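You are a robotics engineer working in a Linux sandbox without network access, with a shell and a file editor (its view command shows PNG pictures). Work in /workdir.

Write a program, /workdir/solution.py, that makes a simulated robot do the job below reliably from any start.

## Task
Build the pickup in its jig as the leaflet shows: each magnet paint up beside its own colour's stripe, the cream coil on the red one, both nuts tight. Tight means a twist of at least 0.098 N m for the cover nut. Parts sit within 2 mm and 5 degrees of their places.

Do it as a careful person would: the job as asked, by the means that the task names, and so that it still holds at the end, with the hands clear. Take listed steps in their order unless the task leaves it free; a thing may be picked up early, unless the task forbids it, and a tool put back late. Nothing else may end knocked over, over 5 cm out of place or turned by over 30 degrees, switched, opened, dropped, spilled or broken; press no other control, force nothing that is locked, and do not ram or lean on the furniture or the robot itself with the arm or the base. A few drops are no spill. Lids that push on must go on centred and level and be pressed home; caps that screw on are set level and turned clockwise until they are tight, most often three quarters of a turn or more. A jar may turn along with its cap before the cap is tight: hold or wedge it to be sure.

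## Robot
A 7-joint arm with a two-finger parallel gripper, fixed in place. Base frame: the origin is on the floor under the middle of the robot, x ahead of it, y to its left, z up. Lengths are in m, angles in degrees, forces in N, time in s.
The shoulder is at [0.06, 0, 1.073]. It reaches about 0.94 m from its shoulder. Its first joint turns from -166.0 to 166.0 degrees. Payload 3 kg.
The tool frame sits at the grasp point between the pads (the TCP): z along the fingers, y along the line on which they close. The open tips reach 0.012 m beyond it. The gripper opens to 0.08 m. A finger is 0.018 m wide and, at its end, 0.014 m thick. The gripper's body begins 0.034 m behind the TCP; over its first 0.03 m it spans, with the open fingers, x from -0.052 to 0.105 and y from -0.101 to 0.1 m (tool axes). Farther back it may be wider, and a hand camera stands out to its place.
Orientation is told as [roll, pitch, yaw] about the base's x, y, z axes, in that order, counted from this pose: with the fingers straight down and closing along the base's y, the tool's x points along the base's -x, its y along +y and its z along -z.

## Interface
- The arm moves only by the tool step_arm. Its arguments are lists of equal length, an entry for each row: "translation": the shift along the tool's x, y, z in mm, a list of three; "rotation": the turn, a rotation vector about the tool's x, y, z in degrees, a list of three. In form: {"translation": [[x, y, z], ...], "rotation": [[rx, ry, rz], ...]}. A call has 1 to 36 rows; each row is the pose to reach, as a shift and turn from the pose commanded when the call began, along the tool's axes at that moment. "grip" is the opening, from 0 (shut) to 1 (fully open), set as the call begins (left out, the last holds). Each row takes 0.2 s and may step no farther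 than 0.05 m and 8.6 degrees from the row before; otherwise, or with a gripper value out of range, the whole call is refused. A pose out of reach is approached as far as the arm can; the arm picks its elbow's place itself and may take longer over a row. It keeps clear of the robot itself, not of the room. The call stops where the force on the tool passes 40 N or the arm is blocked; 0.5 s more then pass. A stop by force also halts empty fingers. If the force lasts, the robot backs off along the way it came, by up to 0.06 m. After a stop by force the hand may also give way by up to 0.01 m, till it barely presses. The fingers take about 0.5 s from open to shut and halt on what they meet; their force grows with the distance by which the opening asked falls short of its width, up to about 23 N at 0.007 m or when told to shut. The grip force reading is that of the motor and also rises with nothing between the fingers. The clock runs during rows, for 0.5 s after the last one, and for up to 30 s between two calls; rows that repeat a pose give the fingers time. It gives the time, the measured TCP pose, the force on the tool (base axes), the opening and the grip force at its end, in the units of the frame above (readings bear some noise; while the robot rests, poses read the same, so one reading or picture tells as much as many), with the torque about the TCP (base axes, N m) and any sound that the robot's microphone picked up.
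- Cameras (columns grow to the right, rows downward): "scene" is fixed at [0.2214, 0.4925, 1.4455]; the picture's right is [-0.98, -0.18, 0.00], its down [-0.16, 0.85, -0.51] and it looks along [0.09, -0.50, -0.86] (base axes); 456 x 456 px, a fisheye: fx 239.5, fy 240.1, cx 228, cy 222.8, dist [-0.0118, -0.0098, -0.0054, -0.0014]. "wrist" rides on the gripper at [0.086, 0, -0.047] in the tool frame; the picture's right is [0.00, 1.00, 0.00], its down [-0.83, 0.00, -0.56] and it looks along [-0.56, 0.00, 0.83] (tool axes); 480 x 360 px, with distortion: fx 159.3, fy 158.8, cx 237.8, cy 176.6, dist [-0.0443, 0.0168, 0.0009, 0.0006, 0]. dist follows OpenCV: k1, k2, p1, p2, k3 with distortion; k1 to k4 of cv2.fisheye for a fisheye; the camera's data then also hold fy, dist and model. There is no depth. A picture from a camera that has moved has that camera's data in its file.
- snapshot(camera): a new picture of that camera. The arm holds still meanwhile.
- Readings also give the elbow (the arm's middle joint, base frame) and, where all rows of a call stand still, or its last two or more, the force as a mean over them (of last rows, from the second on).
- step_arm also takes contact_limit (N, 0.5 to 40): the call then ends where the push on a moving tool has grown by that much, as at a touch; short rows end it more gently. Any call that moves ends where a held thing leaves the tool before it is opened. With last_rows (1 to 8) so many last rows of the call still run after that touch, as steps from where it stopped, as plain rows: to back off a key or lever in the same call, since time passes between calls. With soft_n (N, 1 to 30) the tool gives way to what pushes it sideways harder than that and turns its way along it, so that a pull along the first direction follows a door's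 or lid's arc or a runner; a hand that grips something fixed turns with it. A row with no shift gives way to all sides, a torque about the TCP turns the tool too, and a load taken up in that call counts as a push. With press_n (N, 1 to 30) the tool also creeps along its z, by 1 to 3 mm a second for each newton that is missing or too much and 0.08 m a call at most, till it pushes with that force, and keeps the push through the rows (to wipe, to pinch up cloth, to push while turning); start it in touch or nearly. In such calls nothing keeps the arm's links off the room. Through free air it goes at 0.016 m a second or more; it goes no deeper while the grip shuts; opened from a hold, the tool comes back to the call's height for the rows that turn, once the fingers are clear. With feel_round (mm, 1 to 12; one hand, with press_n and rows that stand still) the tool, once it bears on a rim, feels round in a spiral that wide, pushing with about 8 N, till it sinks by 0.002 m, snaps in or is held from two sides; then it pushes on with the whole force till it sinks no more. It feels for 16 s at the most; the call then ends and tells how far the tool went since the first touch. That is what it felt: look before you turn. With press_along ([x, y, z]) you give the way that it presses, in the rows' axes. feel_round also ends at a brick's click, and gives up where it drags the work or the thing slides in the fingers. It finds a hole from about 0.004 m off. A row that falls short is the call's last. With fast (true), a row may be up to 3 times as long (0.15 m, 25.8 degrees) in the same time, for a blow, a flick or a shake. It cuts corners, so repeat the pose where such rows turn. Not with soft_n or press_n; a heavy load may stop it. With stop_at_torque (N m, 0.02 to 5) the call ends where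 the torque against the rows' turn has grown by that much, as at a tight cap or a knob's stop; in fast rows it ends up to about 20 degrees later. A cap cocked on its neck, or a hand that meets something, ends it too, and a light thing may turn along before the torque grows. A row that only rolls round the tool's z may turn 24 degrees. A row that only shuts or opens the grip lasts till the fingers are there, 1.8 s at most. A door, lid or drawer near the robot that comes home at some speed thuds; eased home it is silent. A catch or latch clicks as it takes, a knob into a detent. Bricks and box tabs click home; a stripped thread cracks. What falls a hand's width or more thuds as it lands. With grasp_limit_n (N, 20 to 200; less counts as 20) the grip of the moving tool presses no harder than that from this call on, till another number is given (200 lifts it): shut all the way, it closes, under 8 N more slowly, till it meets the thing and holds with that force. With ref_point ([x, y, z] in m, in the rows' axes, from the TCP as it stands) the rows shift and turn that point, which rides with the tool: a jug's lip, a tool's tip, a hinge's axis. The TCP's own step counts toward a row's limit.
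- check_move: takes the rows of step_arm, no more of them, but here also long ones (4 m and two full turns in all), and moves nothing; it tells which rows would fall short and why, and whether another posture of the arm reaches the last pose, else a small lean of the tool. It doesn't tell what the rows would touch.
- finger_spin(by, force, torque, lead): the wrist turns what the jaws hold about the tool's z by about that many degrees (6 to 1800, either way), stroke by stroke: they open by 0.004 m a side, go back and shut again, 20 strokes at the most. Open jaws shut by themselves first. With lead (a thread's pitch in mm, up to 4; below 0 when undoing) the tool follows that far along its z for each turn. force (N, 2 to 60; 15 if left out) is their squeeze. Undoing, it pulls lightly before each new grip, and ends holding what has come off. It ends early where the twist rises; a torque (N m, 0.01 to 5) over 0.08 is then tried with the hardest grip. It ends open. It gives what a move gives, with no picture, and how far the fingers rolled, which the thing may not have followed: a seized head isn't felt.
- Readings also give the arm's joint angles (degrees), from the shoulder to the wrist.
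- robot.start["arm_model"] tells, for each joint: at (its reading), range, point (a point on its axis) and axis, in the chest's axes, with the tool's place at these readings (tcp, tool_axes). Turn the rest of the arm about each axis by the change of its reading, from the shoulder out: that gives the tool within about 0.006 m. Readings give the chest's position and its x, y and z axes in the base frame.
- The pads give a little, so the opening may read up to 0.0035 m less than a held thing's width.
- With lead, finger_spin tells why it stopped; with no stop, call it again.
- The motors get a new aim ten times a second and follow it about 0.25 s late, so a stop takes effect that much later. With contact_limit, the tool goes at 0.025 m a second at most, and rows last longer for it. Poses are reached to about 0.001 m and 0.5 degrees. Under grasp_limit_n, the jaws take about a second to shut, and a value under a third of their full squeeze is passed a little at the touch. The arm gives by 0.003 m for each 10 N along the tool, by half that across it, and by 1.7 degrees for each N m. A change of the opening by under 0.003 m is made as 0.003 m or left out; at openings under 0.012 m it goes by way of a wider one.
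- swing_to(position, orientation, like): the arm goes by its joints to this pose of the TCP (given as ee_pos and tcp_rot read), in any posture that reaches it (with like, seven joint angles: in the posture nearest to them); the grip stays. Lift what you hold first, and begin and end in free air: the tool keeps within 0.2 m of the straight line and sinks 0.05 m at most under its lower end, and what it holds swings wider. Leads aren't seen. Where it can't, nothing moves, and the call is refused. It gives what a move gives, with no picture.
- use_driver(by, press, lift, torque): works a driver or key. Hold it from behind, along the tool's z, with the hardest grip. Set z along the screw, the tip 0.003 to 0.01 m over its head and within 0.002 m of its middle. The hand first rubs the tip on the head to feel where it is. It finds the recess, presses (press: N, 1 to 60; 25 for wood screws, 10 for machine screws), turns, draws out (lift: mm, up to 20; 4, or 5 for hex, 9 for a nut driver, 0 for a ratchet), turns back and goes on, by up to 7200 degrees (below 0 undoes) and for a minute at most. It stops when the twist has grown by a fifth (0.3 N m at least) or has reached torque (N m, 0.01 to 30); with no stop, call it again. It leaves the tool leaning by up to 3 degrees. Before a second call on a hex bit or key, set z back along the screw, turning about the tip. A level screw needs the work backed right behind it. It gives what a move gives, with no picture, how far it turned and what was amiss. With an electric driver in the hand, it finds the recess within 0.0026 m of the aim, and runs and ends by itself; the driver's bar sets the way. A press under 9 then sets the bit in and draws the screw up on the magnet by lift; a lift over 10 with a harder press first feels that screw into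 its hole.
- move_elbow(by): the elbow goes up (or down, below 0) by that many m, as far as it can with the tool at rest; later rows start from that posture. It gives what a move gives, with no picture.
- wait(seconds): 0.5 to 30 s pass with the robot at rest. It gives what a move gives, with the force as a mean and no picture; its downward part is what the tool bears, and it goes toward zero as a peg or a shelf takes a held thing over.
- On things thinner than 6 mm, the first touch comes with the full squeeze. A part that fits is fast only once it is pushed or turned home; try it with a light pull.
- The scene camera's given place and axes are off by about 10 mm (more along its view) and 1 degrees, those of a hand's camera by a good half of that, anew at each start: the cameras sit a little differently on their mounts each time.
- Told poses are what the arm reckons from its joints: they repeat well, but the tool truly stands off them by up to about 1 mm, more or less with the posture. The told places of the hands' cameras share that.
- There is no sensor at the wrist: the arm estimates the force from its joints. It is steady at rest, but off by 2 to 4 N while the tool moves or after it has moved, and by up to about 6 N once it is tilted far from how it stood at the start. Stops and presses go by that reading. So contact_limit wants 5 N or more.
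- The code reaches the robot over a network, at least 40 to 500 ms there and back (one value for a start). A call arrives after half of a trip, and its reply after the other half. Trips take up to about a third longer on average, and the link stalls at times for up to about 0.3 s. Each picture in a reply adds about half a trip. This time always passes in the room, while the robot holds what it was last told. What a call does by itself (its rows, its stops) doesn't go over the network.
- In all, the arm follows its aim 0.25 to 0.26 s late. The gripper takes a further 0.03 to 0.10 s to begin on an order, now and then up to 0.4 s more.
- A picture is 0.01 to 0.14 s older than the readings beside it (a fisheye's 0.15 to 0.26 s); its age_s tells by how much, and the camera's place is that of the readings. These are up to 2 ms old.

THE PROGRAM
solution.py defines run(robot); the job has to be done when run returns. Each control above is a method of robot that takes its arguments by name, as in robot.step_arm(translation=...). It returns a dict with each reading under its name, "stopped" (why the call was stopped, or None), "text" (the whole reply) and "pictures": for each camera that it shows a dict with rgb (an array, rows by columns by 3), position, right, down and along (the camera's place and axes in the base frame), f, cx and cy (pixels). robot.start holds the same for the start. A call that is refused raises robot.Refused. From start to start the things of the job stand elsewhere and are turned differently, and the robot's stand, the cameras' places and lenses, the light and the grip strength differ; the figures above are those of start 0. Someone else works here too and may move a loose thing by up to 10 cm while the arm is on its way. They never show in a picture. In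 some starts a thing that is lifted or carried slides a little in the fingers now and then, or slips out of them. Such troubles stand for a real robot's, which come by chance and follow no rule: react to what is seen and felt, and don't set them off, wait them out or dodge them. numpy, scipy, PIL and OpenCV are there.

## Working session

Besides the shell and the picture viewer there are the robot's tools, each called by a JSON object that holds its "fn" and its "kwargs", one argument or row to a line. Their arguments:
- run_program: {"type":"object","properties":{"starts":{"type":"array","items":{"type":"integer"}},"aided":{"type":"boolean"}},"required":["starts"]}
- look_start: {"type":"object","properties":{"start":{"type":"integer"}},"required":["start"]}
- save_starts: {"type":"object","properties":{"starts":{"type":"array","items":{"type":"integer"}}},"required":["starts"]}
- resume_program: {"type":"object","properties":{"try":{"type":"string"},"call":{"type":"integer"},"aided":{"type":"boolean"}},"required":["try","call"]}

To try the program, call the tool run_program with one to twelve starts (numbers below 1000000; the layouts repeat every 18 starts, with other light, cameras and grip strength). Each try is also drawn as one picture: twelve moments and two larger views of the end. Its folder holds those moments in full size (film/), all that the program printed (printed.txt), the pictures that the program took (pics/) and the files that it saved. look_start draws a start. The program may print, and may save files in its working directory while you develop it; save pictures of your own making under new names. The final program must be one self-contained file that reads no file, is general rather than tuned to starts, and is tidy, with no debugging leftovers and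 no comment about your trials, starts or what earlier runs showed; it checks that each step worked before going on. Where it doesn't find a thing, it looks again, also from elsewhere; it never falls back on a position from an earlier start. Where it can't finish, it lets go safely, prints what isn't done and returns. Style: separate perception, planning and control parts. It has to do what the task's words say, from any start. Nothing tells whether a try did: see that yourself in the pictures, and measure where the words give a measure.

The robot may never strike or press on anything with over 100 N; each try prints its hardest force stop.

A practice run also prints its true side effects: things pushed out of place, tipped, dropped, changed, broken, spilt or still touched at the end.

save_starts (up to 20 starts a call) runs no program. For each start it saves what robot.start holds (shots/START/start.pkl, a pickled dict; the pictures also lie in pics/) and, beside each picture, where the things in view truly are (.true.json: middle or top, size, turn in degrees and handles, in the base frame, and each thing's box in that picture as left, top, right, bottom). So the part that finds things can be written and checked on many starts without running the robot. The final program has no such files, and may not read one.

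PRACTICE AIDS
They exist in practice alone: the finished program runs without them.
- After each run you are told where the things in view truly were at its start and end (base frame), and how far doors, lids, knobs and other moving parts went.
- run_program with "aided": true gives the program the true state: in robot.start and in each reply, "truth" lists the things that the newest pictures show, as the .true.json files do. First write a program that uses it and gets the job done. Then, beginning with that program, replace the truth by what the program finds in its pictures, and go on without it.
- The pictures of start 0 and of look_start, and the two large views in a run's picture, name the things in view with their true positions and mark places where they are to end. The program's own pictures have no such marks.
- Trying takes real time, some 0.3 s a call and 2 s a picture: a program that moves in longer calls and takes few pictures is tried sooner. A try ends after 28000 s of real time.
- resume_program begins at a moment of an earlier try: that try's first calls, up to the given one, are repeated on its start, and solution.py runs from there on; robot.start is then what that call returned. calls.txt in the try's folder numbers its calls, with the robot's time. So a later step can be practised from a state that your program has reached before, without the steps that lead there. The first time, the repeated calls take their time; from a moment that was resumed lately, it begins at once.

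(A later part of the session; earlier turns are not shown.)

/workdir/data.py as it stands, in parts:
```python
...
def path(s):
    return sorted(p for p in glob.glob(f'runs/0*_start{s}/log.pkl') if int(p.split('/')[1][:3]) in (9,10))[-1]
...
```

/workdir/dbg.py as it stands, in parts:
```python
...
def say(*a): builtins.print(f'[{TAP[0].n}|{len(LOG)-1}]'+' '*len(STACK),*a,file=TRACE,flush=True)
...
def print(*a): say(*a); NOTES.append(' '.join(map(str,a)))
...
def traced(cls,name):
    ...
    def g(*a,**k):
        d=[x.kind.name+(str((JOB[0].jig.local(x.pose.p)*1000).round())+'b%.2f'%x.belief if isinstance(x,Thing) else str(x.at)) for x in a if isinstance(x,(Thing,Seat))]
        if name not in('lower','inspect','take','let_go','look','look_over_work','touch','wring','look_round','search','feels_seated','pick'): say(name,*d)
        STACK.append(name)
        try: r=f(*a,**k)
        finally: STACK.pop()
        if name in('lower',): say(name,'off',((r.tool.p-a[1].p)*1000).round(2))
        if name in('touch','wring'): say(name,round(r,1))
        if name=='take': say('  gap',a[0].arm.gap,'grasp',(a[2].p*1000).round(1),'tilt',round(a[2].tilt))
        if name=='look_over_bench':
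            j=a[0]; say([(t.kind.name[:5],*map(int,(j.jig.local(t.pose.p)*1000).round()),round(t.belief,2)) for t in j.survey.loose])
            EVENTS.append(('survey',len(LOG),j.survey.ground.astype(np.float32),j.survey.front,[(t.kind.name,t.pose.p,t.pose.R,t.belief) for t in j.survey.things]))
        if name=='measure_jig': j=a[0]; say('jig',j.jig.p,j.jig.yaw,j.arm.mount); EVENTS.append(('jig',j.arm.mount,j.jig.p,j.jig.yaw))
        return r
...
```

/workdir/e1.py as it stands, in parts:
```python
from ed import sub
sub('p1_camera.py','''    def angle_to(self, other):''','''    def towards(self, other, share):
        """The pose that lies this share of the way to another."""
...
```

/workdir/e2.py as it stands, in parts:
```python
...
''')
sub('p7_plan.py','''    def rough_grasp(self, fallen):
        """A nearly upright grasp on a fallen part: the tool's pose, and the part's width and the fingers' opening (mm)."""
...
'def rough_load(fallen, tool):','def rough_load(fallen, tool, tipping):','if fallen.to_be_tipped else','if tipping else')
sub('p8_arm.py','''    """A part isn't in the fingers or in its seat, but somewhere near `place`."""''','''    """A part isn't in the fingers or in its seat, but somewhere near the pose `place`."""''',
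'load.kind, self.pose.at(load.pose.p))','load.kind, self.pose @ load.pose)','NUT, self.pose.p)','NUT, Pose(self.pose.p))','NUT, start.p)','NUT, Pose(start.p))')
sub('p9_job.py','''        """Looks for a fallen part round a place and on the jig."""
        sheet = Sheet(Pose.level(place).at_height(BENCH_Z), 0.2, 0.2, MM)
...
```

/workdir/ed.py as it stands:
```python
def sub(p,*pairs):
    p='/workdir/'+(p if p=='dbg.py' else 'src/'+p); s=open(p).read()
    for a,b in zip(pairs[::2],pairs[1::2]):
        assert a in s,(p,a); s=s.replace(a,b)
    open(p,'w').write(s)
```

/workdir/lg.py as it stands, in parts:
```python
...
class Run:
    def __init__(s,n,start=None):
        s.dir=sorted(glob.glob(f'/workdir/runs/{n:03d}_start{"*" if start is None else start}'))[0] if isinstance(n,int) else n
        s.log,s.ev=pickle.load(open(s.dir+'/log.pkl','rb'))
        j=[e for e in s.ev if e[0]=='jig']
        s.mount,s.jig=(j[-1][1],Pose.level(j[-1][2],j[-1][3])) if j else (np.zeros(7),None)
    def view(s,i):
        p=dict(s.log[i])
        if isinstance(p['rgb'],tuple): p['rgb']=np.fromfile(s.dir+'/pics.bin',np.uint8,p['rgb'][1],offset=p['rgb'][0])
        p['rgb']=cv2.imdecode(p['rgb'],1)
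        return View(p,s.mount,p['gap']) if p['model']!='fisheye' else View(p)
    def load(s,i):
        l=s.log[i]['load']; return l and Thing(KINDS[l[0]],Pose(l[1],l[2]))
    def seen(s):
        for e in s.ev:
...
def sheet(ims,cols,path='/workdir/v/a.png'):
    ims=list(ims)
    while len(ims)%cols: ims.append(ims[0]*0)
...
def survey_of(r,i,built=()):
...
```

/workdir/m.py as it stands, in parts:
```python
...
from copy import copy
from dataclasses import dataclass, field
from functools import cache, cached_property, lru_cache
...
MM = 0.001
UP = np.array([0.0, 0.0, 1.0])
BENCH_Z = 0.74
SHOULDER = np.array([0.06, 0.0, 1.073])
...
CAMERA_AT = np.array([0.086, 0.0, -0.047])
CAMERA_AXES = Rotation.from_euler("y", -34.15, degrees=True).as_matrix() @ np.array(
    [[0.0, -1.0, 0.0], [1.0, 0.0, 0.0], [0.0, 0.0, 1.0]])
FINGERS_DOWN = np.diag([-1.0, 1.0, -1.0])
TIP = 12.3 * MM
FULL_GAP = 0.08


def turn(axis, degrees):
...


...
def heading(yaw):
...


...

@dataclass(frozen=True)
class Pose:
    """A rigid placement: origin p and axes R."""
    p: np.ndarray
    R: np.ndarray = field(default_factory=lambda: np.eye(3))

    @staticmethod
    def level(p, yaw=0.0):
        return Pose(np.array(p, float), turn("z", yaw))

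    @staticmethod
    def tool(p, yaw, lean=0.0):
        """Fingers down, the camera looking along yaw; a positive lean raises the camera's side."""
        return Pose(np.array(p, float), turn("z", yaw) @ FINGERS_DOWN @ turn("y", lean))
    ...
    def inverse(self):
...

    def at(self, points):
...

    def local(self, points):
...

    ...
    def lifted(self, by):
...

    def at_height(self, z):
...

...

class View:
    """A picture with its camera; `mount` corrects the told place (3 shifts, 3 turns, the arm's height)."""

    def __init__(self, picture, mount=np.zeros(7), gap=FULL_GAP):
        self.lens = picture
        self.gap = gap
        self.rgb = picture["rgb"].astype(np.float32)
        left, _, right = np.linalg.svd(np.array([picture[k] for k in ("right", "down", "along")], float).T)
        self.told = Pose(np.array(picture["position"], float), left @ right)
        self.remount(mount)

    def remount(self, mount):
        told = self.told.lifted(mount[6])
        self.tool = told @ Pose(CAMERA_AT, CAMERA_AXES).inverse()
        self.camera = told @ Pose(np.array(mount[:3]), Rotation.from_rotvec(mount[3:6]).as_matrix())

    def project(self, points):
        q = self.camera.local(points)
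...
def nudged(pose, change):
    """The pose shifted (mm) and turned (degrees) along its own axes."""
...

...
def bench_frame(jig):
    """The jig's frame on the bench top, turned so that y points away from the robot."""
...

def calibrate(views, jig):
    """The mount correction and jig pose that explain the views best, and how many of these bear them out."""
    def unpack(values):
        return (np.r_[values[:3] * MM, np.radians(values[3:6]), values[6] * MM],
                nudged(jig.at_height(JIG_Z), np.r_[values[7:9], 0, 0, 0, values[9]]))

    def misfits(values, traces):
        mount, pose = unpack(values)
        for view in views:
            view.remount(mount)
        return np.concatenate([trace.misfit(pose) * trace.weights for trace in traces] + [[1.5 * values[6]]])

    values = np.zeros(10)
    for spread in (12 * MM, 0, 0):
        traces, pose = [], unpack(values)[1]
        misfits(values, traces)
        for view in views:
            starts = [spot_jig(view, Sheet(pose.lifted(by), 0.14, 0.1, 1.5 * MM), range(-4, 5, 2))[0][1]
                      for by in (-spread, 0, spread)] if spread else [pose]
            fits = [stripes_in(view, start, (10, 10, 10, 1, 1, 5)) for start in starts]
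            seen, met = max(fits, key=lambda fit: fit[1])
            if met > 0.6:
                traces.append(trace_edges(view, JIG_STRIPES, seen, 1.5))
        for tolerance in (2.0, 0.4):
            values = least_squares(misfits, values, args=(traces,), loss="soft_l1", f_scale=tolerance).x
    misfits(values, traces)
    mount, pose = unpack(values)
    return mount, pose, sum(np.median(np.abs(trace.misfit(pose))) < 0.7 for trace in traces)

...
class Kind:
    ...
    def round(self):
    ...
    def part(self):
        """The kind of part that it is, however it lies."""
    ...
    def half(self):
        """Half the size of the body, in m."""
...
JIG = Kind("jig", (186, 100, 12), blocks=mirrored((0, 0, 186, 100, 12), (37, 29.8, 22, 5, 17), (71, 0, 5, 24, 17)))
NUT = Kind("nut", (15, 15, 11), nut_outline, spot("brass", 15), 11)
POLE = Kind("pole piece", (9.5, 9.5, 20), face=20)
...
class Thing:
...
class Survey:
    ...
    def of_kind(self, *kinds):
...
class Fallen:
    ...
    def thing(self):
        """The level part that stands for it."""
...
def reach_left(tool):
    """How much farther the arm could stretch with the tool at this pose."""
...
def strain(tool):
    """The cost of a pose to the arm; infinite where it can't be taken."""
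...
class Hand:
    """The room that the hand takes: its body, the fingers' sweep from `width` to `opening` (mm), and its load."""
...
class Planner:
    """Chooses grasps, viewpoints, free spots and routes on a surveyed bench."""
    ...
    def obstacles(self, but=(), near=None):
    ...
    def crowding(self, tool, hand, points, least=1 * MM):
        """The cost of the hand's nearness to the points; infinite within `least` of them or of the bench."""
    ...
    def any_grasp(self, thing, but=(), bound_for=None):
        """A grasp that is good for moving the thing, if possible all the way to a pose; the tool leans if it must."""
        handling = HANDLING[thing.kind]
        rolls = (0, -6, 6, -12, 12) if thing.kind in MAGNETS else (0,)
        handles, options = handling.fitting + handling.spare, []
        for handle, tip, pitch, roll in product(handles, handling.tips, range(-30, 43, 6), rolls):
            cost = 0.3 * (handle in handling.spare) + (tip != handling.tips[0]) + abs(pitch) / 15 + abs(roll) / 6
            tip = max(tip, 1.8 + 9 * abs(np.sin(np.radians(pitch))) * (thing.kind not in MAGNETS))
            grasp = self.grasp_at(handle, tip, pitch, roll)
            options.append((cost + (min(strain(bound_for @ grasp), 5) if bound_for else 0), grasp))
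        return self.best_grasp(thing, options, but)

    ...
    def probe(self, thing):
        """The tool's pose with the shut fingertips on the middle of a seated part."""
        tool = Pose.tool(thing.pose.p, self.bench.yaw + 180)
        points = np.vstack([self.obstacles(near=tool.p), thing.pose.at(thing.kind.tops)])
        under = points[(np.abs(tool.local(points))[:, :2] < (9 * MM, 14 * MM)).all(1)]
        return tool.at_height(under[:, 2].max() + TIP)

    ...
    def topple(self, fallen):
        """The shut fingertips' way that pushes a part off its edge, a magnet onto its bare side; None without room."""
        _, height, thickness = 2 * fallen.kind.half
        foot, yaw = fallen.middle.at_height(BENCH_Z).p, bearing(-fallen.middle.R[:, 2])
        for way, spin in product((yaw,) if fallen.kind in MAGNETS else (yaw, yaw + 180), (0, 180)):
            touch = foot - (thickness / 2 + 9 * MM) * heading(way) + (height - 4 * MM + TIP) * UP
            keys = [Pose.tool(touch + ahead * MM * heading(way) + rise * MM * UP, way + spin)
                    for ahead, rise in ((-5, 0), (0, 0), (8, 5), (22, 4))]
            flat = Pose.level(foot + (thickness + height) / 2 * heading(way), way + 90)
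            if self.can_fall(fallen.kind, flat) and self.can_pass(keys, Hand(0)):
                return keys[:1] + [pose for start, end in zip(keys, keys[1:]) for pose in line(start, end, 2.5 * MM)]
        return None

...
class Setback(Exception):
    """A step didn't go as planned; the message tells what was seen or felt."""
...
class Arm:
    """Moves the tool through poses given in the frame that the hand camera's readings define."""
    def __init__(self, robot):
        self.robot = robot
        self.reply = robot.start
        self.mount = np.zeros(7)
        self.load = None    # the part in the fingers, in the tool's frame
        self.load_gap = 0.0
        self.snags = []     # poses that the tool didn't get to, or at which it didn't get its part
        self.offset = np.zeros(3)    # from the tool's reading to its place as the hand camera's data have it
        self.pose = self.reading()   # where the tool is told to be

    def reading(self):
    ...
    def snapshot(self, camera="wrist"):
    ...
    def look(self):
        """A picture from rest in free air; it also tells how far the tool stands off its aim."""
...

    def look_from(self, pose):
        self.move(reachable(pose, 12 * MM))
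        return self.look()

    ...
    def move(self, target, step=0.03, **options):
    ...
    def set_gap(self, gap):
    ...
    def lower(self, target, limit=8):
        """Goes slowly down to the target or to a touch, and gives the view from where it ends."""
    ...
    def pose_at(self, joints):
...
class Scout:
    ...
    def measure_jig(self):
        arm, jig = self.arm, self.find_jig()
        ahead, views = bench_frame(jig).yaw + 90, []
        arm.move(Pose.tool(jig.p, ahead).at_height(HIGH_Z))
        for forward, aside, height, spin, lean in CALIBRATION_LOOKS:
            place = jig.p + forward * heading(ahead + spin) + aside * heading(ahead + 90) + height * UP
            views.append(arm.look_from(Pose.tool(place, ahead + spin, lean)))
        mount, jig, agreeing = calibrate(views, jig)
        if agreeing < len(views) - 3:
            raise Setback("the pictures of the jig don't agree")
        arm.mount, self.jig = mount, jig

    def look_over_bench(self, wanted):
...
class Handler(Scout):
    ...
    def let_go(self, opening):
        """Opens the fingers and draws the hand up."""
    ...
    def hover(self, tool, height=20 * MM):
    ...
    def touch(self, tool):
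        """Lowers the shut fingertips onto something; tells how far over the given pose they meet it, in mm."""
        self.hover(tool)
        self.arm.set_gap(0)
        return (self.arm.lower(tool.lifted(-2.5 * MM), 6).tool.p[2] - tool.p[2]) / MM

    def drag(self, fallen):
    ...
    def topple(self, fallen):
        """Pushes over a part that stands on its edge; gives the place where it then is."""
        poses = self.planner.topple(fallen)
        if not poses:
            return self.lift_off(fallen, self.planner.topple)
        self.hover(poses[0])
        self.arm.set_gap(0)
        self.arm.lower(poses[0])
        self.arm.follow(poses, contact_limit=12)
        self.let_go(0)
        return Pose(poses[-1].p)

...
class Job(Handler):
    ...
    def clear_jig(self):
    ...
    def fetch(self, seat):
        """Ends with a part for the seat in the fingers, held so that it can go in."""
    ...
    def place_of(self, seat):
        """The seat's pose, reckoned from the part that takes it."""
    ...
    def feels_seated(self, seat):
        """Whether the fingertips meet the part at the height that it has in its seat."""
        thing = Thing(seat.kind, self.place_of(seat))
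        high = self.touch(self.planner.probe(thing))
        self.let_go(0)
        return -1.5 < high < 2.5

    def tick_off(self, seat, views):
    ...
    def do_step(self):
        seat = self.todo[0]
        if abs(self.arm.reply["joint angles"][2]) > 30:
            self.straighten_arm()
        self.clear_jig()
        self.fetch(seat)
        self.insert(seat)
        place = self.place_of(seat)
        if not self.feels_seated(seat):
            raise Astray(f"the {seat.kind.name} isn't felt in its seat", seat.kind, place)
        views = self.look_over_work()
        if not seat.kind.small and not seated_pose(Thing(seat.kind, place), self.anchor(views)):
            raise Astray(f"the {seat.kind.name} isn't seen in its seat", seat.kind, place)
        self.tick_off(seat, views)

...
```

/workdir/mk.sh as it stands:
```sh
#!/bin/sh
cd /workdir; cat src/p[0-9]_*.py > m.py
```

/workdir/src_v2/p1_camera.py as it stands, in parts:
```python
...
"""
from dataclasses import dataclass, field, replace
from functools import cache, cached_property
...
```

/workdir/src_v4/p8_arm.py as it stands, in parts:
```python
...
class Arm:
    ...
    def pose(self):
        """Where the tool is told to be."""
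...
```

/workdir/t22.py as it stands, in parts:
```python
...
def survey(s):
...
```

```bash
cd /workdir && cat > t63.py <<'E'
from lg import *
import re,os
out=[]
for d in sorted(glob.glob('/workdir/runs/0[23]*')):
    if not os.path.exists(d+'/log.pkl') or int(d.split('/')[-1][:3])<24: continue
    t=[float(x) for x in re.findall(r'^\[[0-9|]*\]  touch (\S+)',open(d+'/trace.txt').read(),re.M)]
    try: r=Run(d)
    except Exception: continue
    if len(t)<2 or r.jig is None or 'measure_jig' not in r.log[3]['tag']: continue
    err=[np.array(e['truth']['centre'])[:2]-e['pose'].p[:2] for e in r.seen() if e['truth'] and e['n']==2]
    print(d[-13:],'touch %.1f'%np.median(t),'h %.1f'%(r.mount[6]*1e3),'told touch %.1f'%(np.median(t)-r.mount[6]*1e3),(r.mount[:3]*1e3).round(1),'f',r.log[3]['f'],'err',(np.median(err,0)*1e3).round(1) if err else '')
E
python3 t63.py
```

```text
ns/026_start4 touch 0.6 h 0.1 told touch 0.5 [1.3 6.4 2.5] f 159.3 err [1.1 0.4]
/027_start108 touch 0.6 h -0.4 told touch 1.0 [-2.  -2.2 -1. ] f 159.3 err [-0.4 -0.9]
/027_start109 touch 0.9 h 0.2 told touch 0.7 [0.4 1.5 1.8] f 159.3 err [1.  1.1]
/027_start110 touch 1.0 h 0.3 told touch 0.7 [-3.  -4.5 -2.5] f 159.3 err [ 1.1 -0.8]
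/027_start113 touch 1.0 h 0.2 told touch 0.8 [ 5.1 -4.5 -2.4] f 159.3 err [-0.7  0.7]
028_start1015 touch 1.1 h 0.5 told touch 0.7 [ 1.2 -1.6 10.3] f 159.3 err [-0.5  0.3]
028_start1018 touch 1.2 h 0.6 told touch 0.6 [ 0.6  0.2 -0.7] f 159.3 err [ 1.4 -0.4]
028_start1019 touch 0.8 h 0.1 told touch 0.7 [ 1.  -3.5  3.6] f 159.3 err [-0.2  1.1]
028_start1020 touch 1.4 h 0.6 told touch 0.8 [  1.1   2.8 -10.2] f 159.3 err [ 0.7 -0.9]
028_start1021 touch 0.8 h 0.4 told touch 0.3 [-3.2  3.9 -0.1] f 159.3 err [ 0.8 -0.6]
028_start1022 touch 1.3 h 0.5 told touch 0.8 [ 0.8 -1.2 -6.1] f 159.3 err [1.  0.4]
031_start1023 touch 0.7 h 0.2 told touch 0.5 [-1.3 -0.8 -1.3] f 159.3 err [1.4 0.3]
031_start1024 touch -0.4 h 0.7 told touch -1.1 [-0.1  9.5  4.6] f 159.3 err [-0.8  1.5]
031_start1025 touch 1.0 h 0.5 told touch 0.5 [-2.7 -2.  -7.4] f 159.3 err [-0.1  1.8]
031_start1027 touch 0.6 h -0.4 told touch 1.0 [ 2.7  3.1 -0.7] f 159.3 err [ 0.  -1.5]
031_start1033 touch 1.0 h 0.3 told touch 0.7 [-1.4 -3.5 14.8] f 159.3 err [0.1 0.8]
031_start1036 touch 1.5 h -0.1 told touch 1.6 [ 4.4 -6.1  1.9] f 159.3 err [1.3 0.3]
035_start1044 touch 0.9 h 0.9 told touch 0.0 [ 4.2  4.3 -2.4] f 159.3 err [-0.7 -0.5]
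035_start1046 touch 0.9 h -0.4 told touch 1.3 [ 1.1  5.3 -6.5] f 159.3 err [-1.3  1.5]
035_start1047 touch 0.4 h -0.1 told touch 0.5 [  2.4  -0.6 -10.4] f 159.3 err [ 0.3 -1.2]
035_start1049 touch 0.8 h 0.1 told touch 0.7 [-1.2 -2.1 14.2] f 159.3 err [-1.   0.2]
035_start1050 touch 1.0 h 0.9 told touch 0.1 [-0.6  0.3 -1.7] f 159.3 err [ 1.4 -0.7]
035_start1052 touch 1.4 h 1.1 told touch 0.3 [ 0.6 -0.7 -5.5] f 159.3 err [-0.7  0.4]
038_start1048 touch 0.7 h -0.2 told touch 0.9 [-6.9  2.5 14.4] f 159.3 err [ 0.4 -1.9]
038_start1053 touch -0.7 h -0.5 told touch -0.2 [ 2.2 -0.9 -9.4] f 159.3 err [-0.9  0.1]
038_start1055 touch 0.6 h -0.6 told touch 1.2 [ -1.5  -1.1 -11.7] f 159.3 err [ 0.8 -1.7]
038_start1056 touch 1.0 h 0.3 told touch 0.7 [ 2.4 -1.3 11.9] f 159.3 err [ 0.8 -1. ]
038_start1057 touch 1.2 h -0.1 told touch 1.3 [-0.5 -3.1  7.4] f 159.3 err [-0.2 -0. ]
038_start1058 touch -1.6 h 0.5 told touch -2.1 [  3.5   0.6 -17. ] f 159.3 err [-2.   0.9]
```

```bash
cd /workdir && grep -B2 "^\[[0-9|]*\]  touch" runs/038_start1053/trace.txt | grep '!' | cut -c1-40,95-130 | head -4; grep -m1 -B3 "^\[[0-9|]*\]  touch" runs/038_start1057/trace.txt | cut -c1-150; sed -n '109,117p' runs/038_start1058/calls.txt; cat > solution.py <<'E'
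def run(robot):
    z=[[0,0,0]]
    r=robot.step_arm(translation=[[0,0,5],[0,0,10],[0,0,15],[0,0,15]],rotation=z*4)
    out=[]
    for k in range(14):
        r=robot.step_arm(translation=[[0,0,0.7]]*4,rotation=z*4)
        out.append((round(r['ee_pos'][2]*1000-754-12.3,1),r['ft_force'][2]))
    print(out)
E
```

```text
[149|62]      ! step_arm stopped in row k F [0.7, 0.1, 0.6] gap 0.0 []
[322|127]      ! step_arm stopped in rowsk F [1.2, -0.5, 2.1] gap 0.0 []
[358|140]      ! step_arm stopped in rowsk F [0.4, 1.0, 1.3] gap 0.0 []
[426|164]      ! step_arm stopped in rowsk F [-0.3, 0.3, 1.9] gap 0.0 []
[84|40]     held baseplate [0.7 0.5 0.4] tilt 0 vs 0 yaw 0
[91|41]      ! step_arm stopped in row 10: the force on the tool changed by as much as was ask F [3.4, -1.0, 5.0] gap 0.0 []
[92|42]   lower off [ 0.61 -0.12  3.74]
[92|42]  touch 1.2
109 156.5 s step_arm
110 158.1 s step_arm
111 159.5 s step_arm
112 161.1 s step_arm
113 161.2 s snapshot
114 162.9 s step_arm
115 165.5 s step_arm
116 165.6 s snapshot
117 166.9 s step_arm
```

{"fn": "resume_program", "kwargs": {
  "try": "038_start1058",
  "call": 114
}}

```text
start 1058: the program ran to its end; ended at 184 s after 15 calls; force stops 0; side effects: pu plate is still touched; picture: runs/039_start1058/film.png
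truly, at the start (base frame, m): baseplate middle [0.502, 0.455, 0.758], turned -94.0 degrees; red magnet middle [0.723, 0.522, 0.757], turned -117.0 degrees; cream coil middle [0.53, 0.148, 0.747], turned -150.0 degrees; blue magnet middle [0.771, 0.497, 0.757], turned -117.0 degrees; black coil middle [0.615, 0.135, 0.747], turned -76.0 degrees; pole piece middle [0.552, 0.235, 0.75], turned 94.0 degrees; pole piece middle [0.647, 0.542, 0.75], turned 50.0 degrees; pole piece middle [0.678, 0.613, 0.75], turned -118.0 degrees; pole piece middle [0.502, 0.56, 0.75], turned -70.0 degrees; pole piece middle [0.528, 0.265, 0.75], turned -98.0 degrees; pole piece middle [0.597, 0.363, 0.75], turned -17.0 degrees; pickup cover middle [0.708, 0.07, 0.748], turned -97.0 degrees
truly, at the end (base frame, m): baseplate middle [0.683, 0.285, 0.77], turned -90.0 degrees; red magnet middle [0.723, 0.522, 0.757], turned -117.0 degrees; cream coil middle [0.53, 0.148, 0.747], turned -150.0 degrees; blue magnet middle [0.771, 0.497, 0.757], turned -117.0 degrees; black coil middle [0.615, 0.135, 0.747], turned -76.0 degrees; pole piece middle [0.552, 0.235, 0.75], turned 94.0 degrees; pole piece middle [0.556, 0.203, 0.75], turned -68.0 degrees; pole piece middle [0.647, 0.542, 0.75], turned 50.0 degrees; pole piece middle [0.678, 0.613, 0.75], turned -118.0 degrees; pole piece middle [0.528, 0.265, 0.75], turned -98.0 degrees; pole piece middle [0.597, 0.363, 0.75], turned -17.0 degrees; pole piece middle [0.578, 0.299, 0.75], turned -70.0 degrees; cover nut middle [0.797, 0.234, 0.745], turned 65.0 degrees; pole holder middle [0.598, 0.49, 0.748], turned -90.0 degrees; magnet rest middle [0.747, 0.51, 0.747], turned -117.0 degrees; pickup leaflet middle [0.95, 0.277, 0.873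], turned -89.0 degrees
[(6.1, 0.8), (6.1, 0.9), (5.2, 1.0), (4.3, 1.1), (4.3, 1.1), (3.3, 0.2), (2.3, 0.0), (1.5, 1.0), (1.4, 0.9), (0.5, 1.0), (0.4, 3.3), (0.4, 3.5), (0.4, 5.3), (0.4, 7.3)]
```

```bash
cd /workdir && cat > t64.py <<'E'
from lg import *
import pickle,os
for d in sorted(glob.glob('/workdir/shots/*'))[:40]:
    s=pickle.load(open(d+'/start.pkl','rb')); p=s['pictures']['wrist']
    tool=Pose(np.array(s['ee_pos']),turn('xyz',s['tcp_rot'])@FINGERS_DOWN); v=View(p)
    print(d[-6:],(tool.local(v.told.p)*1000).round(1),end=' | ')
r=Run(38,1058)
for i in (49,50,51,62,63,154): 
    v=r.view(i); print(i,r.log[i]['tag'],(v.tool.p*1000).round(1),(r.log[i]['aim'][0]*1000).round(1),r.log[i]['gap'])
E
python3 t64.py; cat > solution.py <<'E'
def run(robot):
    z=[[0,0,0]]
    print(robot.start['ee_pos'],robot.snapshot(camera='wrist')['pictures']['wrist']['position'])
    r=robot.step_arm(translation=[[0,0,2.75*k] for k in (1,2,3,4,5,6,7,8,8.5,8.5)],rotation=z*10,contact_limit=6)
    print(r['ee_pos'],r['ft_force'],r['stopped'],robot.snapshot(camera='wrist')['pictures']['wrist']['position'])
    r=robot.wait(seconds=1)
    print(r['ee_pos'],r['ft_force'],r['stopped'],robot.snapshot(camera='wrist')['pictures']['wrist']['position'])
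E
```

```text
hots/0 [ 84.4   0.5 -47.3] | hots/1 [ 86.1   1.3 -47. ] | ots/10 [ 85.7   1.2 -47.5] | ots/11 [ 85.1  -0.5 -47.2] | ots/12 [ 84.8   1.1 -47.1] | ots/13 [ 85.2  -0.5 -47.1] | ots/14 [ 85.5  -1.2 -47.4] | ots/15 [ 85.7   0.9 -47.5] | ots/16 [ 84.4   0.3 -47.1] | ots/17 [ 86.2   0.8 -47.2] | hots/2 [ 84.8   0.5 -47.2] | hots/3 [ 85.8  -1.  -47.4] | hots/4 [ 87.4  -0.1 -46.9] | hots/5 [ 85.2   1.  -47.2] | hots/6 [ 85.1   0.8 -47.3] | hots/7 [ 84.4  -0.9 -47.2] | hots/8 [ 84.7  -0.2 -46.9] | hots/9 [ 86.9   0.  -47. ] | 49 insert/lower [684.8 258.6 771.7] [684.6 258.5 771.4] 0.0523
50 feels_seated/touch [684.3 284.6 786.2] [684.7 284.1 786.3] 0.08
51 feels_seated/touch/lower [685.  284.2 764.7] [684.7 284.1 763.8] 0.0
62 recover/retrieve/feels_seated/touch [684.9 285.2 786.3] [684.7 284.1 786.3] 0.08
63 recover/retrieve/feels_seated/touch/lower [685.  284.6 764.7] [684.7 284.1 764.8] 0.0
154 feels_seated/touch/lower [672.2 284.  770.5] [672.1 284.3 769.8] 0.0
```

{"fn": "resume_program", "kwargs": {
  "try": "038_start1058",
  "call": 114
}}

```text
start 1058: the program ran to its end; ended at 168 s after 5 calls; force stops 0; side effects: pu plate is still touched; picture: runs/040_start1058/film.png
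truly, at the start (base frame, m): baseplate middle [0.502, 0.455, 0.758], turned -94.0 degrees; red magnet middle [0.723, 0.522, 0.757], turned -117.0 degrees; cream coil middle [0.53, 0.148, 0.747], turned -150.0 degrees; blue magnet middle [0.771, 0.497, 0.757], turned -117.0 degrees; black coil middle [0.615, 0.135, 0.747], turned -76.0 degrees; pole piece middle [0.552, 0.235, 0.75], turned 94.0 degrees; pole piece middle [0.647, 0.542, 0.75], turned 50.0 degrees; pole piece middle [0.678, 0.613, 0.75], turned -118.0 degrees; pole piece middle [0.502, 0.56, 0.75], turned -70.0 degrees; pole piece middle [0.528, 0.265, 0.75], turned -98.0 degrees; pole piece middle [0.597, 0.363, 0.75], turned -17.0 degrees; pickup cover middle [0.708, 0.07, 0.748], turned -97.0 degrees
truly, at the end (base frame, m): baseplate middle [0.683, 0.285, 0.77], turned -90.0 degrees; red magnet middle [0.723, 0.522, 0.757], turned -117.0 degrees; cream coil middle [0.53, 0.148, 0.747], turned -150.0 degrees; blue magnet middle [0.771, 0.497, 0.757], turned -117.0 degrees; black coil middle [0.615, 0.135, 0.747], turned -76.0 degrees; pole piece middle [0.552, 0.235, 0.75], turned 94.0 degrees; pole piece middle [0.556, 0.203, 0.75], turned -68.0 degrees; pole piece middle [0.647, 0.542, 0.75], turned 50.0 degrees; pole piece middle [0.678, 0.613, 0.75], turned -118.0 degrees; pole piece middle [0.528, 0.265, 0.75], turned -98.0 degrees; pole piece middle [0.597, 0.363, 0.75], turned -17.0 degrees; pole piece middle [0.578, 0.299, 0.75], turned -70.0 degrees; cover nut middle [0.797, 0.234, 0.745], turned 65.0 degrees; pole holder middle [0.598, 0.49, 0.748], turned -90.0 degrees; magnet rest middle [0.747, 0.51, 0.747], turned -117.0 degrees; pickup leaflet middle [0.95, 0.277, 0.873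], turned -89.0 degrees
[0.6828, 0.2831, 0.7882] [0.6841 0.1985 0.8329]
[0.6835, 0.2825, 0.7665] [-0.8, -0.6, 3.5] None [0.6844 0.1979 0.8112]
[0.6835, 0.2825, 0.7665] [-1.0, -0.6, 3.6] None [0.6844 0.1979 0.8112]
```

{"fn": "save_starts", "kwargs": {
  "starts": [1058,1024,1053,1036,1057,1052]
}}

```text
shots/1058: start.pkl, pics/000_scene.true.json, pics/000_wrist.true.json
shots/1024: start.pkl, pics/000_scene.true.json, pics/000_wrist.true.json
shots/1053: start.pkl, pics/000_scene.true.json, pics/000_wrist.true.json
shots/1036: start.pkl, pics/000_scene.true.json, pics/000_wrist.true.json
shots/1057: start.pkl, pics/000_scene.true.json, pics/000_wrist.true.json
shots/1052: start.pkl, pics/000_scene.true.json, pics/000_wrist.true.json
```

```bash
cd /workdir && cat > t64.py <<'E'
from lg import *
for n in (0,1,2,1058,1024,1053,1036,1057,1052):
    s=pickle.load(open(f'/workdir/shots/{n}/start.pkl','rb')); p=s['pictures']['wrist']
    tool=Pose(np.array(s['ee_pos']),turn('xyz',s['tcp_rot'])@FINGERS_DOWN); v=View(p)
    am=s['arm_model']
    print(n,(tool.local(v.told.p)*1000).round(1),np.degrees(Rotation.from_matrix(tool.R.T@v.tool.R).as_rotvec()).round(2),s['ee_pos'],s['tcp_rot'],(np.array(am['tcp'])+[0,0,1.073]).round(4),(v.tool.p).round(4))
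print([k for k in s],[k for k in p])
E
python3 t64.py
```

```text
0 [ 84.4   0.5 -47.3] [-0.14 -0.09 -0.11] [-0.0548, 0.4071, 1.0002] [0.0, 0.0, 0.0] [-0.055  0.407  1.   ] [-0.053  0.408  1.001]
1 [ 86.1   1.3 -47. ] [-0.05 -0.07  0.05] [0.2561, 0.4257, 1.0081] [0.0, 0.0, 0.0] [0.256 0.426 1.008] [0.256 0.427 1.008]
2 [ 84.8   0.5 -47.2] [-0.01 -0.05 -0.09] [0.422, 0.3386, 0.9954] [0.0, -0.1, 0.0] [0.422 0.339 0.995] [0.423 0.339 0.996]
1058 [ 82.6  -0.7 -44.6] [ 0.   -0.15 -0.05] [0.3507, 0.3178, 1.0866] [0.0, -0.1, 0.0] [0.351 0.318 1.087] [0.354 0.317 1.085]
1024 [ 87.9  -1.  -45.3] [ 0.05 -0.06  0.01] [0.2582, 0.377, 1.0542] [0.0, 0.0, 0.0] [0.258 0.377 1.054] [0.256 0.376 1.053]
1053 [ 84.8  -0.4 -47.3] [-0.04 -0.16 -0.05] [0.4267, 0.3133, 1.0253] [0.1, 0.1, -0.1] [0.426 0.314 1.026] [0.428 0.313 1.026]
1036 [ 87.   -0.6 -47.4] [-0.05  0.05  0.07] [0.3969, 0.275, 1.0619] [0.0, -0.1, 0.1] [0.397 0.275 1.062] [0.396 0.274 1.062]
1057 [ 85.1  -0.7 -47.3] [-0.07 -0.03 -0.02] [0.4642, 0.2204, 0.9933] [0.0, 0.0, 0.1] [0.464 0.22  0.994] [0.465 0.22  0.994]
1052 [ 85.2   0.1 -46.9] [ 0.03 -0.01  0.1 ] [0.426, 0.1631, 1.0328] [0.0, 0.1, 0.0] [0.426 0.163 1.033] [0.427 0.163 1.033]
['stopped', 'text', 'time_s', 'ee_pos', 'tcp_rot', 'ft_force', 'wrist_torque', 'finger_gap', 'grip_force', 'joint angles', 'elbow', 'chest position', 'chest axes', 'pictures', 'arm_model'] ['position', 'right', 'down', 'along', 'f', 'cx', 'cy', 'fy', 'dist', 'model', 'age_s', 'rgb']
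```

```bash
cd /workdir && sh mk.sh && cat m.py > solution.py && cat >> solution.py <<'E'
def run(robot):
    np.set_printoptions(suppress=True,precision=1)
    arm=Arm(robot)
    def show():
        v=arm.snapshot(); e=Pose(np.array(arm.reply['ee_pos']),turn('xyz',arm.reply['tcp_rot'])@FINGERS_DOWN); fk=arm.pose_at(arm.reply['joint angles'])
        print(round(e.yaw),round(e.tilt),(e.p*1000).round(),'base',(v.tool.p-e.p)*1000,'tool',e.local(v.tool.p)*1000,'fk',(fk.p-e.p)*1000)
    p=np.array([0.6,0.25,0.95])
    for yaw,lean,d in ((0,0,0),(-60,0,0),(0,0,0),(60,0,0),(120,0,0),(180,0,0),(90,0,0),(0,40,0),(0,-30,0),(0,0,(-0.15,-0.2,0)),(0,0,(-0.1,0.25,0)),(0,0,(0.1,0,0))):
        arm.move(Pose.tool(p+d,yaw,lean)); show()
E
```

```text
(no output)
```

{"fn": "resume_program", "kwargs": {
  "try": "038_start1058",
  "call": 26
}}

```text
start 1058: the program ran to its end; ended at 67 s after 24 calls; force stops 0; side effects: none; picture: runs/042_start1058/film.png
truly, at the start (base frame, m): baseplate middle [0.502, 0.455, 0.758], turned -94.0 degrees; red magnet middle [0.723, 0.522, 0.757], turned -117.0 degrees; cream coil middle [0.53, 0.148, 0.747], turned -150.0 degrees; blue magnet middle [0.771, 0.497, 0.757], turned -117.0 degrees; black coil middle [0.615, 0.135, 0.747], turned -76.0 degrees; pole piece middle [0.552, 0.235, 0.75], turned 94.0 degrees; pole piece middle [0.647, 0.542, 0.75], turned 50.0 degrees; pole piece middle [0.678, 0.613, 0.75], turned -118.0 degrees; pole piece middle [0.502, 0.56, 0.75], turned -70.0 degrees; pole piece middle [0.528, 0.265, 0.75], turned -98.0 degrees; pole piece middle [0.597, 0.363, 0.75], turned -17.0 degrees; pickup cover middle [0.708, 0.07, 0.748], turned -97.0 degrees
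truly, at the end (base frame, m): baseplate middle [0.502, 0.455, 0.758], turned -94.0 degrees; red magnet middle [0.723, 0.522, 0.757], turned -117.0 degrees; cream coil middle [0.53, 0.148, 0.747], turned -150.0 degrees; blue magnet middle [0.771, 0.497, 0.757], turned -117.0 degrees; black coil middle [0.615, 0.135, 0.747], turned -76.0 degrees; pole piece middle [0.552, 0.235, 0.75], turned 94.0 degrees; pole piece middle [0.556, 0.203, 0.75], turned -68.0 degrees; pole piece middle [0.647, 0.542, 0.75], turned 50.0 degrees; pole piece middle [0.678, 0.613, 0.75], turned -118.0 degrees; pole piece middle [0.775, 0.158, 0.75], turned -128.0 degrees; pole piece middle [0.528, 0.265, 0.75], turned -98.0 degrees; pole piece middle [0.597, 0.363, 0.75], turned -17.0 degrees; pole piece middle [0.68, 0.278, 0.762], turned 20.0 degrees; pickup cover middle [0.708, 0.07, 0.748], turned -97.0 degrees; cover nut middle [0.797, 0.234, 0.745], turned 65.0 degrees; cover nut middle [0.796, 0.011, 0.745], turned -176.0 degrees
0 0 [600. 250. 950.] base [ 3.3 -0.2 -2.2] tool [-3.3 -0.2  2.2] fk [ 0.1 -0.2  0.1]
-60 0 [600. 250. 950.] base [ 2.3 -2.3 -2.1] tool [-3.2  0.9  2.1] fk [ 0.2 -0.4  0.3]
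0 0 [600. 250. 950.] base [ 3.3 -0.5 -2.1] tool [-3.3 -0.4  2.1] fk [ 0.2 -0.6  0. ]
60 0 [600. 250. 950.] base [ 2.2  1.1 -2.1] tool [-2.1 -1.4  2.1] fk [ 0.6 -0.9 -0.1]
120 0 [599. 250. 950.] base [ 0.3  1.  -2.4] tool [-0.7 -0.7  2.4] fk [0.3 0.3 0.1]
180 0 [600. 250. 950.] base [-0.7 -0.7 -2.5] tool [-0.7  0.7  2.5] fk [-0.5  0.1 -0.6]
90 0 [599. 251. 950.] base [ 1.1  1.1 -2. ] tool [-1.1 -1.1  2. ] fk [ 0.  -0.3  0.1]
0 40 [600. 251. 950.] base [ 1.1 -0.7 -3.2] tool [-2.9 -0.7  1.7] fk [ 0.1 -0.6  0.3]
0 30 [599. 250. 950.] base [ 4.1 -0.3 -1. ] tool [-3.  -0.3  2.9] fk [ 0.3  0.2 -0.2]
0 0 [448.  51. 951.] base [ 3.2 -0.7 -2.3] tool [-3.2 -0.6  2.3] fk [ 0.4 -0.3  0.3]
0 0 [500. 501. 949.] base [ 3.5 -0.5 -2. ] tool [-3.5 -0.5  2. ] fk [ 0.1 -0.2 -0.4]
0 0 [700. 250. 950.] base [ 2.9 -0.4 -2. ] tool [-2.9 -0.4  2. ] fk [0.2 0.6 1. ]
```

```bash
cd /workdir && python3 - <<'E'
from ed import sub
sub('p2_view.py',
'''class View:
    """A picture with its camera; `mount` corrects the told place (3 shifts, 3 turns, the arm's height)."""

    def __init__(self, picture, mount=np.zeros(7), gap=FULL_GAP):
''','''@dataclass(frozen=True)
class Mount:
    """What is known of how the hand camera sits, beyond what its pictures' data tell."""
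    told_at: np.ndarray = field(default_factory=CAMERA_AT.copy)         # its told place in the tool's frame
    error: Pose = field(default_factory=lambda: Pose(np.zeros(3)))    # the true camera in the told one's frame
    lift: float = 0.0                                                   # the arm's true height over the told one


class View:
    """A picture with its camera and, for the hand camera, the tool's pose."""

    def __init__(self, picture, mount=Mount(), gap=FULL_GAP):
''',
'''        told = self.told.lifted(mount[6])
        self.tool = told @ Pose(CAMERA_AT, CAMERA_AXES).inverse()
        self.camera = told @ Pose(np.array(mount[:3]), Rotation.from_rotvec(mount[3:6]).as_matrix())
''','''        told = self.told.lifted(mount.lift)
        self.tool = told @ Pose(mount.told_at, CAMERA_AXES).inverse()
        self.camera = told @ mount.error
''',
'''CAMERA_AT.copy)         # its''','''CAMERA_AT.copy)       # its''',
'''0.0                                                   # the arm's''','''0.0                                                 # the arm's''')
sub('p1_camera.py','from dataclasses import dataclass, field','from dataclasses import dataclass, field, replace',
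'''TIP = 12.3 * MM
''','''TIP = 12.3 * MM
TOUCH = 0.7 * MM    # shut fingertips meet a thing this much before TIP says
''')
sub('p4_jig.py',
'''def calibrate(views, jig):
    """The mount correction and jig pose that explain the views best, and how many of these bear them out."""
    def unpack(values):
        return (np.r_[values[:3] * MM, np.radians(values[3:6]), values[6] * MM],
''','''def told_place(views, readings):
    """The camera's told place in the tool's frame, from the tool's readings; these may be off by a level shift."""
    terms = np.vstack([np.c_[view.tool.R, np.eye(3)] for view in views] + [[0, 0, 0, 0, 0, 3]])
    offsets = np.concatenate([view.told.p - reading for view, reading in zip(views, readings)] + [[0]])
    return np.linalg.lstsq(terms, offsets, rcond=None)[0][:3]


def calibrate(views, readings, jig):
    """The mount and jig pose that explain the views best, and how many of these bear them out."""
    told_at = told_place(views, readings)

    def unpack(values):
        return (Mount(told_at, nudged(Pose(np.zeros(3)), values[:6]), values[6] * MM),
''')
sub('p8_arm.py',
'self.mount = np.zeros(7)','self.mount = Mount()',
'''    def look_from(self, pose):''','''    def remount(self, mount):
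        self.mount = mount
        self.look()
        self.pose = self.reading()

    def look_from(self, pose):''')
sub('p9_job.py',
'''        ahead, views = bench_frame(jig).yaw + 90, []
''','''        ahead, views, readings = bench_frame(jig).yaw + 90, [], []
''',
'''        mount, jig, agreeing = calibrate(views, jig)
''','''            readings.append(arm.reply["ee_pos"])
        mount, jig, agreeing = calibrate(views, readings, jig)
''',
'''        arm.mount, self.jig = mount, jig
''','''        arm.remount(mount)
        self.jig = jig
''',
'''        """Lowers the shut fingertips onto something; tells how far over the given pose they meet it, in mm."""
        self.hover(tool)
        self.arm.set_gap(0)
        return (self.arm.lower(tool.lifted(-2.5 * MM), 6).tool.p[2] - tool.p[2]) / MM
''','''        """Lowers the shut fingertips onto something; tells how far over the given pose they meet it."""
        self.hover(tool)
        self.arm.set_gap(0)
        return self.arm.lower(tool.lifted(-2.5 * MM), 6).tool.p[2] - tool.p[2] - TOUCH

    def feel(self, thing):
        """How far the middle of a thing's top lies over where it should, as the fingertips have it."""
        high = self.touch(self.planner.probe(thing))
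        self.let_go(0)
        return high

    def gauge_height(self):
        """Takes the fingertips' true height from a touch on the bare jig."""
        high = self.feel(*self.survey.of_kind(JIG))
        if high > 4 * MM:
            raise Setback("the fingertips meet something on the jig")
        self.arm.remount(replace(self.arm.mount, told_at=self.arm.mount.told_at - high * UP))
''',
'''        thing = Thing(seat.kind, self.place_of(seat))
        high = self.touch(self.planner.probe(thing))
        self.let_go(0)
        return -1.5 < high < 2.5
''','''        return abs(self.feel(Thing(seat.kind, self.place_of(seat)))) < 1.9 * MM
''',
'''        self.clear_jig()
        self.fetch(seat)
''','''        self.clear_jig()
        if not self.built:
            self.gauge_height()
        self.fetch(seat)
''',
'''        self.hover(poses[0])
        self.arm.set_gap(0)
        self.arm.lower(poses[0])
''','''        self.arm.snags.append(poses[0])    # should it stay standing, it gets another kind of push
        self.hover(poses[0])
        self.arm.set_gap(0)
        self.arm.lower(poses[0])
''')
sub('p7_plan.py',
'''            touch = foot - (thickness / 2 + 9 * MM) * heading(way) + (height - 4 * MM + TIP) * UP
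            keys = [Pose.tool(touch + ahead * MM * heading(way) + rise * MM * UP, way + spin)
                    for ahead, rise in ((-5, 0), (0, 0), (8, 5), (22, 4))]
''','''            touch = foot - (thickness / 2 + 9 * MM) * heading(way) + (height - 4 * MM + TIP) * UP
            keys = [Pose.tool(touch + ahead * heading(way) + up * UP, way + spin)
                    for ahead, up in ((-5 * MM, 0), (0, 0), (0.6 * thickness, rise), (thickness + 9 * MM, rise))]
''',
'''        _, height, thickness = 2 * fallen.kind.half
''','''        _, height, thickness = 2 * fallen.kind.half
        rise = np.hypot(height, thickness) - height
''',
'''            options.append((cost + (min(strain(bound_for @ grasp), 5) if bound_for else 0), grasp))
''','''            if thing.kind.round:    # the pads have to reach well down its middle line, or it slips out from under them
                cost += 8 * MM / max(TIP - grasp.local(2 * thing.kind.half[2] * UP)[2], 0.1 * MM)
            if bound_for:
                cost += min(strain(bound_for @ grasp), 5)
            options.append((cost, grasp))
''',
'''"""The tool's pose with the shut fingertips on the middle of a seated part."""''','''"""The tool's pose with the shut fingertips on the middle of a thing."""''')
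sub('dbg.py',"if name in('touch','wring'): say(name,round(r,1))","if name in('touch','wring'): say(name,round(r*(1000 if name=='touch' else 1),1))",
"say('jig',j.jig.p,j.jig.yaw,j.arm.mount); EVENTS.append(('jig',j.arm.mount,j.jig.p,j.jig.yaw))","M=j.arm.mount; M=np.r_[M.error.p,Rotation.from_matrix(M.error.R).as_rotvec(),M.lift,M.told_at-CAMERA_AT]; say('jig',j.jig.p,j.jig.yaw,M); EVENTS.append(('jig',M,j.jig.p,j.jig.yaw))")
s=open('lg.py').read()
s=s.replace("if j else (np.zeros(7),None)\n","if j else (np.zeros(7),None)\n        s.raw=M=np.r_[s.mount,0,0,0]; s.mount=Mount(CAMERA_AT+M[7:10],Pose(M[:3],Rotation.from_rotvec(M[3:6]).as_matrix()),M[6])\n")
open('lg.py','w').write(s)
E
cat res.py; cat at.py; sh mk.sh; grep -n '.\{121,\}' m.py; grep -n "mount" m.py | wc -l; cat > t65.py <<'E'
from lg import *
r=Run(38,1053); S=survey_of(r,300); P=Planner(S,[])
for d in (0.78,0.82,0.85,0.864,0.875):
  for k in (NUT,POLE):
    t=Thing(k,Pose.level(SHOULDER+d*heading(39.3)).at_height(BENCH_Z)); S.things=S.things[:1]+[t]
    g=P.any_grasp(t); print(d,k.name,g and ((g.at([0,0,TIP])*1000).round(1),round(g.tilt),round(g.yaw),round((TIP-g.local(2*k.half[2]*UP)[2])*1000,1),round(1000*reach_left(t.pose@g))))
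v=[r.view(i) for i in range(len(r.log)) if r.log[i]['tag']=='recover/measure_jig'][-10:]
for x in v: x.remount(Mount())
M,j,n=calibrate(v,[x.tool.p for x in v],r.jig); print(M,r.mount,n)
E
python3 t65.py
```

```text
def restore(j,path,upto):
    log,ev=pickle.load(open(path+'/log.pkl','rb')); KINDS={k.name:k for k in globals().values() if isinstance(k,Kind)}
    e=[e for e in ev if e[0]=='jig'][-1]; j.arm.mount=e[1]; j.jig=Pose.level(e[2],e[3])
    f=[e for e in ev if e[0]=='find' and log[e[1]-1]['call']<=upto][-1]; sv=[e for e in ev if e[0]=='survey' and e[1]<=f[1]][-1]
    def view(i):
        p=dict(log[i])
        if isinstance(p['rgb'],tuple): p['rgb']=np.fromfile(path+'/pics.bin',np.uint8,p['rgb'][1],offset=p['rgb'][0])
        p['rgb']=cv2.imdecode(p['rgb'],1); return View(p,j.arm.mount,p['gap'])
    S=Survey.__new__(Survey); S.sheet=Sheet(bench_frame(j.jig),0.51,0.30,1.5*MM); S.ground,S.front=sv[2].astype(float).round(6),sv[3]; S.things=[]; S.built=j.built
    for n,p,R,b,built in f[5]:
        t=Thing(KINDS[n],Pose(p,R),b); S.things.append(t)
        if built: j.built.append(t); j.todo.remove(min((s for s in j.todo if s.kind is t.kind),key=lambda s:flat_distance(j.jig.at(np.array(s.at)*MM),p)))
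    j.survey=S; j.planner=Planner(S,j.arm.snags); j.record=_Record([view(i) for i in range(f[7]-4,f[7])],[])
    return KINDS[f[3]],Pose(f[8][0],f[8][1]) if f[8] else Pose(f[4])
GO_ON=False; SNAGS=lambda j:[]
def run(robot):
    np.set_printoptions(suppress=True, precision=4, linewidth=200)
    TAP[0]=Tap(robot); j=JOB[0]=Job(TAP[0])
    try:
        kind,place=restore(j,*RESUME); j.arm.look(); j.arm.look()
        j.arm.snags+=SNAGS(j); j.retrieve(kind,place)
        if GO_ON: j.run()
    except Exception: traceback.print_exc(file=TRACE)
    finally:
        EVENTS.append(('jig',j.arm.mount,j.jig.p,j.jig.yaw)); PICS.close(); pickle.dump((LOG,EVENTS),open('log.pkl','wb'))
RESUME=('/workdir/runs/031_start1025',1056)
GO_ON=True
_restore=restore
def restore(*a):
    k,p=_restore(*a); return k,Pose(p.p,turn('yz',(90,TOPYAW)))
TOPYAW=224
21
0.78 nut (array([0., 0., 4.]), 0, 120, np.float64(7.0), 18)
0.78 pole piece (array([ 0.,  0., 13.]), 0, 120, np.float64(7.0), 20)
0.82 nut (array([-0., -0.,  4.]), 12, 30, np.float64(6.8), 17)
0.82 pole piece (array([-0., -0., 13.]), 12, 30, np.float64(6.8), 19)
0.85 nut (array([3.9, 1. , 6.3]), 30, -165, np.float64(6.1), 21)
0.85 pole piece (array([ 0., -0., 13.]), 24, 15, np.float64(6.4), 15)
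0.864 nut (array([-0. ,  0. ,  7.8]), 42, -150, np.float64(2.4), 30)
0.864 pole piece (array([ 0.,  0., 13.]), 36, -165, np.float64(5.7), 21)
0.875 nut None
0.875 pole piece None
Mount(told_at=array([ 0.086, -0.   , -0.047]), error=Pose(p=array([ 0.002, -0.001, -0.009]), R=array([[ 1.   ,  0.006,  0.004],
       [-0.006,  1.   ,  0.   ],
       [-0.004, -0.   ,  1.   ]])), lift=np.float64(-0.0004997819964940321)) Mount(told_at=array([ 0.086,  0.   , -0.047]), error=Pose(p=array([ 0.002, -0.001, -0.009]), R=array([[ 1.   ,  0.006,  0.004],
       [-0.006,  1.   ,  0.   ],
       [-0.004, -0.   ,  1.   ]])), lift=np.float64(-0.0005002054377041897)) 10
```

```bash
cd /workdir && cat > t65.py <<'E'
from lg import *
r=Run(38,1053); S=survey_of(r,300); P=Planner(S,[])
t=Thing(NUT,Pose.level([0.7295,0.547,BENCH_Z])); S.things=S.things[:1]+[t]
orig=P.best_grasp
def bg(thing,options,but=()):
    h=Hand(26,15); pts=P.obstacles([thing],thing.pose.p); out=[]
    for c,g in options:
        tool=thing.pose@g; s=strain(tool)
        if s<np.inf: out.append((c+s,c,s,P.crowding(tool,h,pts),(g.at([0,0,TIP])*1000).round(1),round(g.tilt),round(g.yaw),round((TIP-g.local(2*NUT.half[2]*UP)[2])*1000,1),round(1000*reach_left(tool))))
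    out.sort(key=lambda o:o[0])
    for o in out[:6]: print(*[round(x,2) if isinstance(x,float) else x for x in o])
    print()
    out.sort(key=lambda o:o[0]+o[3])
    for o in out[:6]: print(*[round(x,2) if isinstance(x,float) else x for x in o])
P.best_grasp=bg; P.any_grasp(t)
ims=[cv2.resize(r.view(i).rgb.astype(np.uint8)[::-1,::-1],(600,450)) for i in (303,304,305,320)]
sheet(ims,2); print([ (r.log[i]['tag'],round(r.view(i).tool.tilt),round(r.view(i).tool.yaw),(r.view(i).tool.at([0,0,TIP])*1000).round(1)) for i in (304,305)])
E
python3 t65.py
```

```text
3.75 3.18 0.57 inf [0.  0.  5.5] 24 45 5.1 5
3.8 3.18 0.62 inf [0.  0.  5.5] 24 30 5.1 4
3.85 3.62 0.23 inf [2.8 2.8 6.3] 30 45 6.1 12
3.88 3.62 0.26 inf [3.5 2.  6.3] 30 30 6.1 12
3.97 3.18 0.79 inf [0.  0.  5.5] 24 -150 5.1 4
3.97 3.62 0.36 inf [2.  3.5 6.3] 30 60 6.1 8

6.42 6.19 0.24 2.01 [0.  0.  7.8] 42 -150 2.4 30
83.33 83.1 0.23 1.73 [-3.5 -2.   7.8] 42 -150 -0.3 33
83.29 83.1 0.19 1.87 [-3.9 -1.   7.8] 42 -165 -0.3 28
3.75 3.18 0.57 inf [0.  0.  5.5] 24 45 5.1 5
3.8 3.18 0.62 inf [0.  0.  5.5] 24 30 5.1 4
3.85 3.62 0.23 inf [2.8 2.8 6.3] 30 45 6.1 12
[('fetch/move_aside/pick/take/inspect', 42, -150, array([725.9, 545.1, 774.9])), ('fetch/move_aside/pick/take/lower', 42, -150, array([726.2, 545. , 748.3]))]
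```

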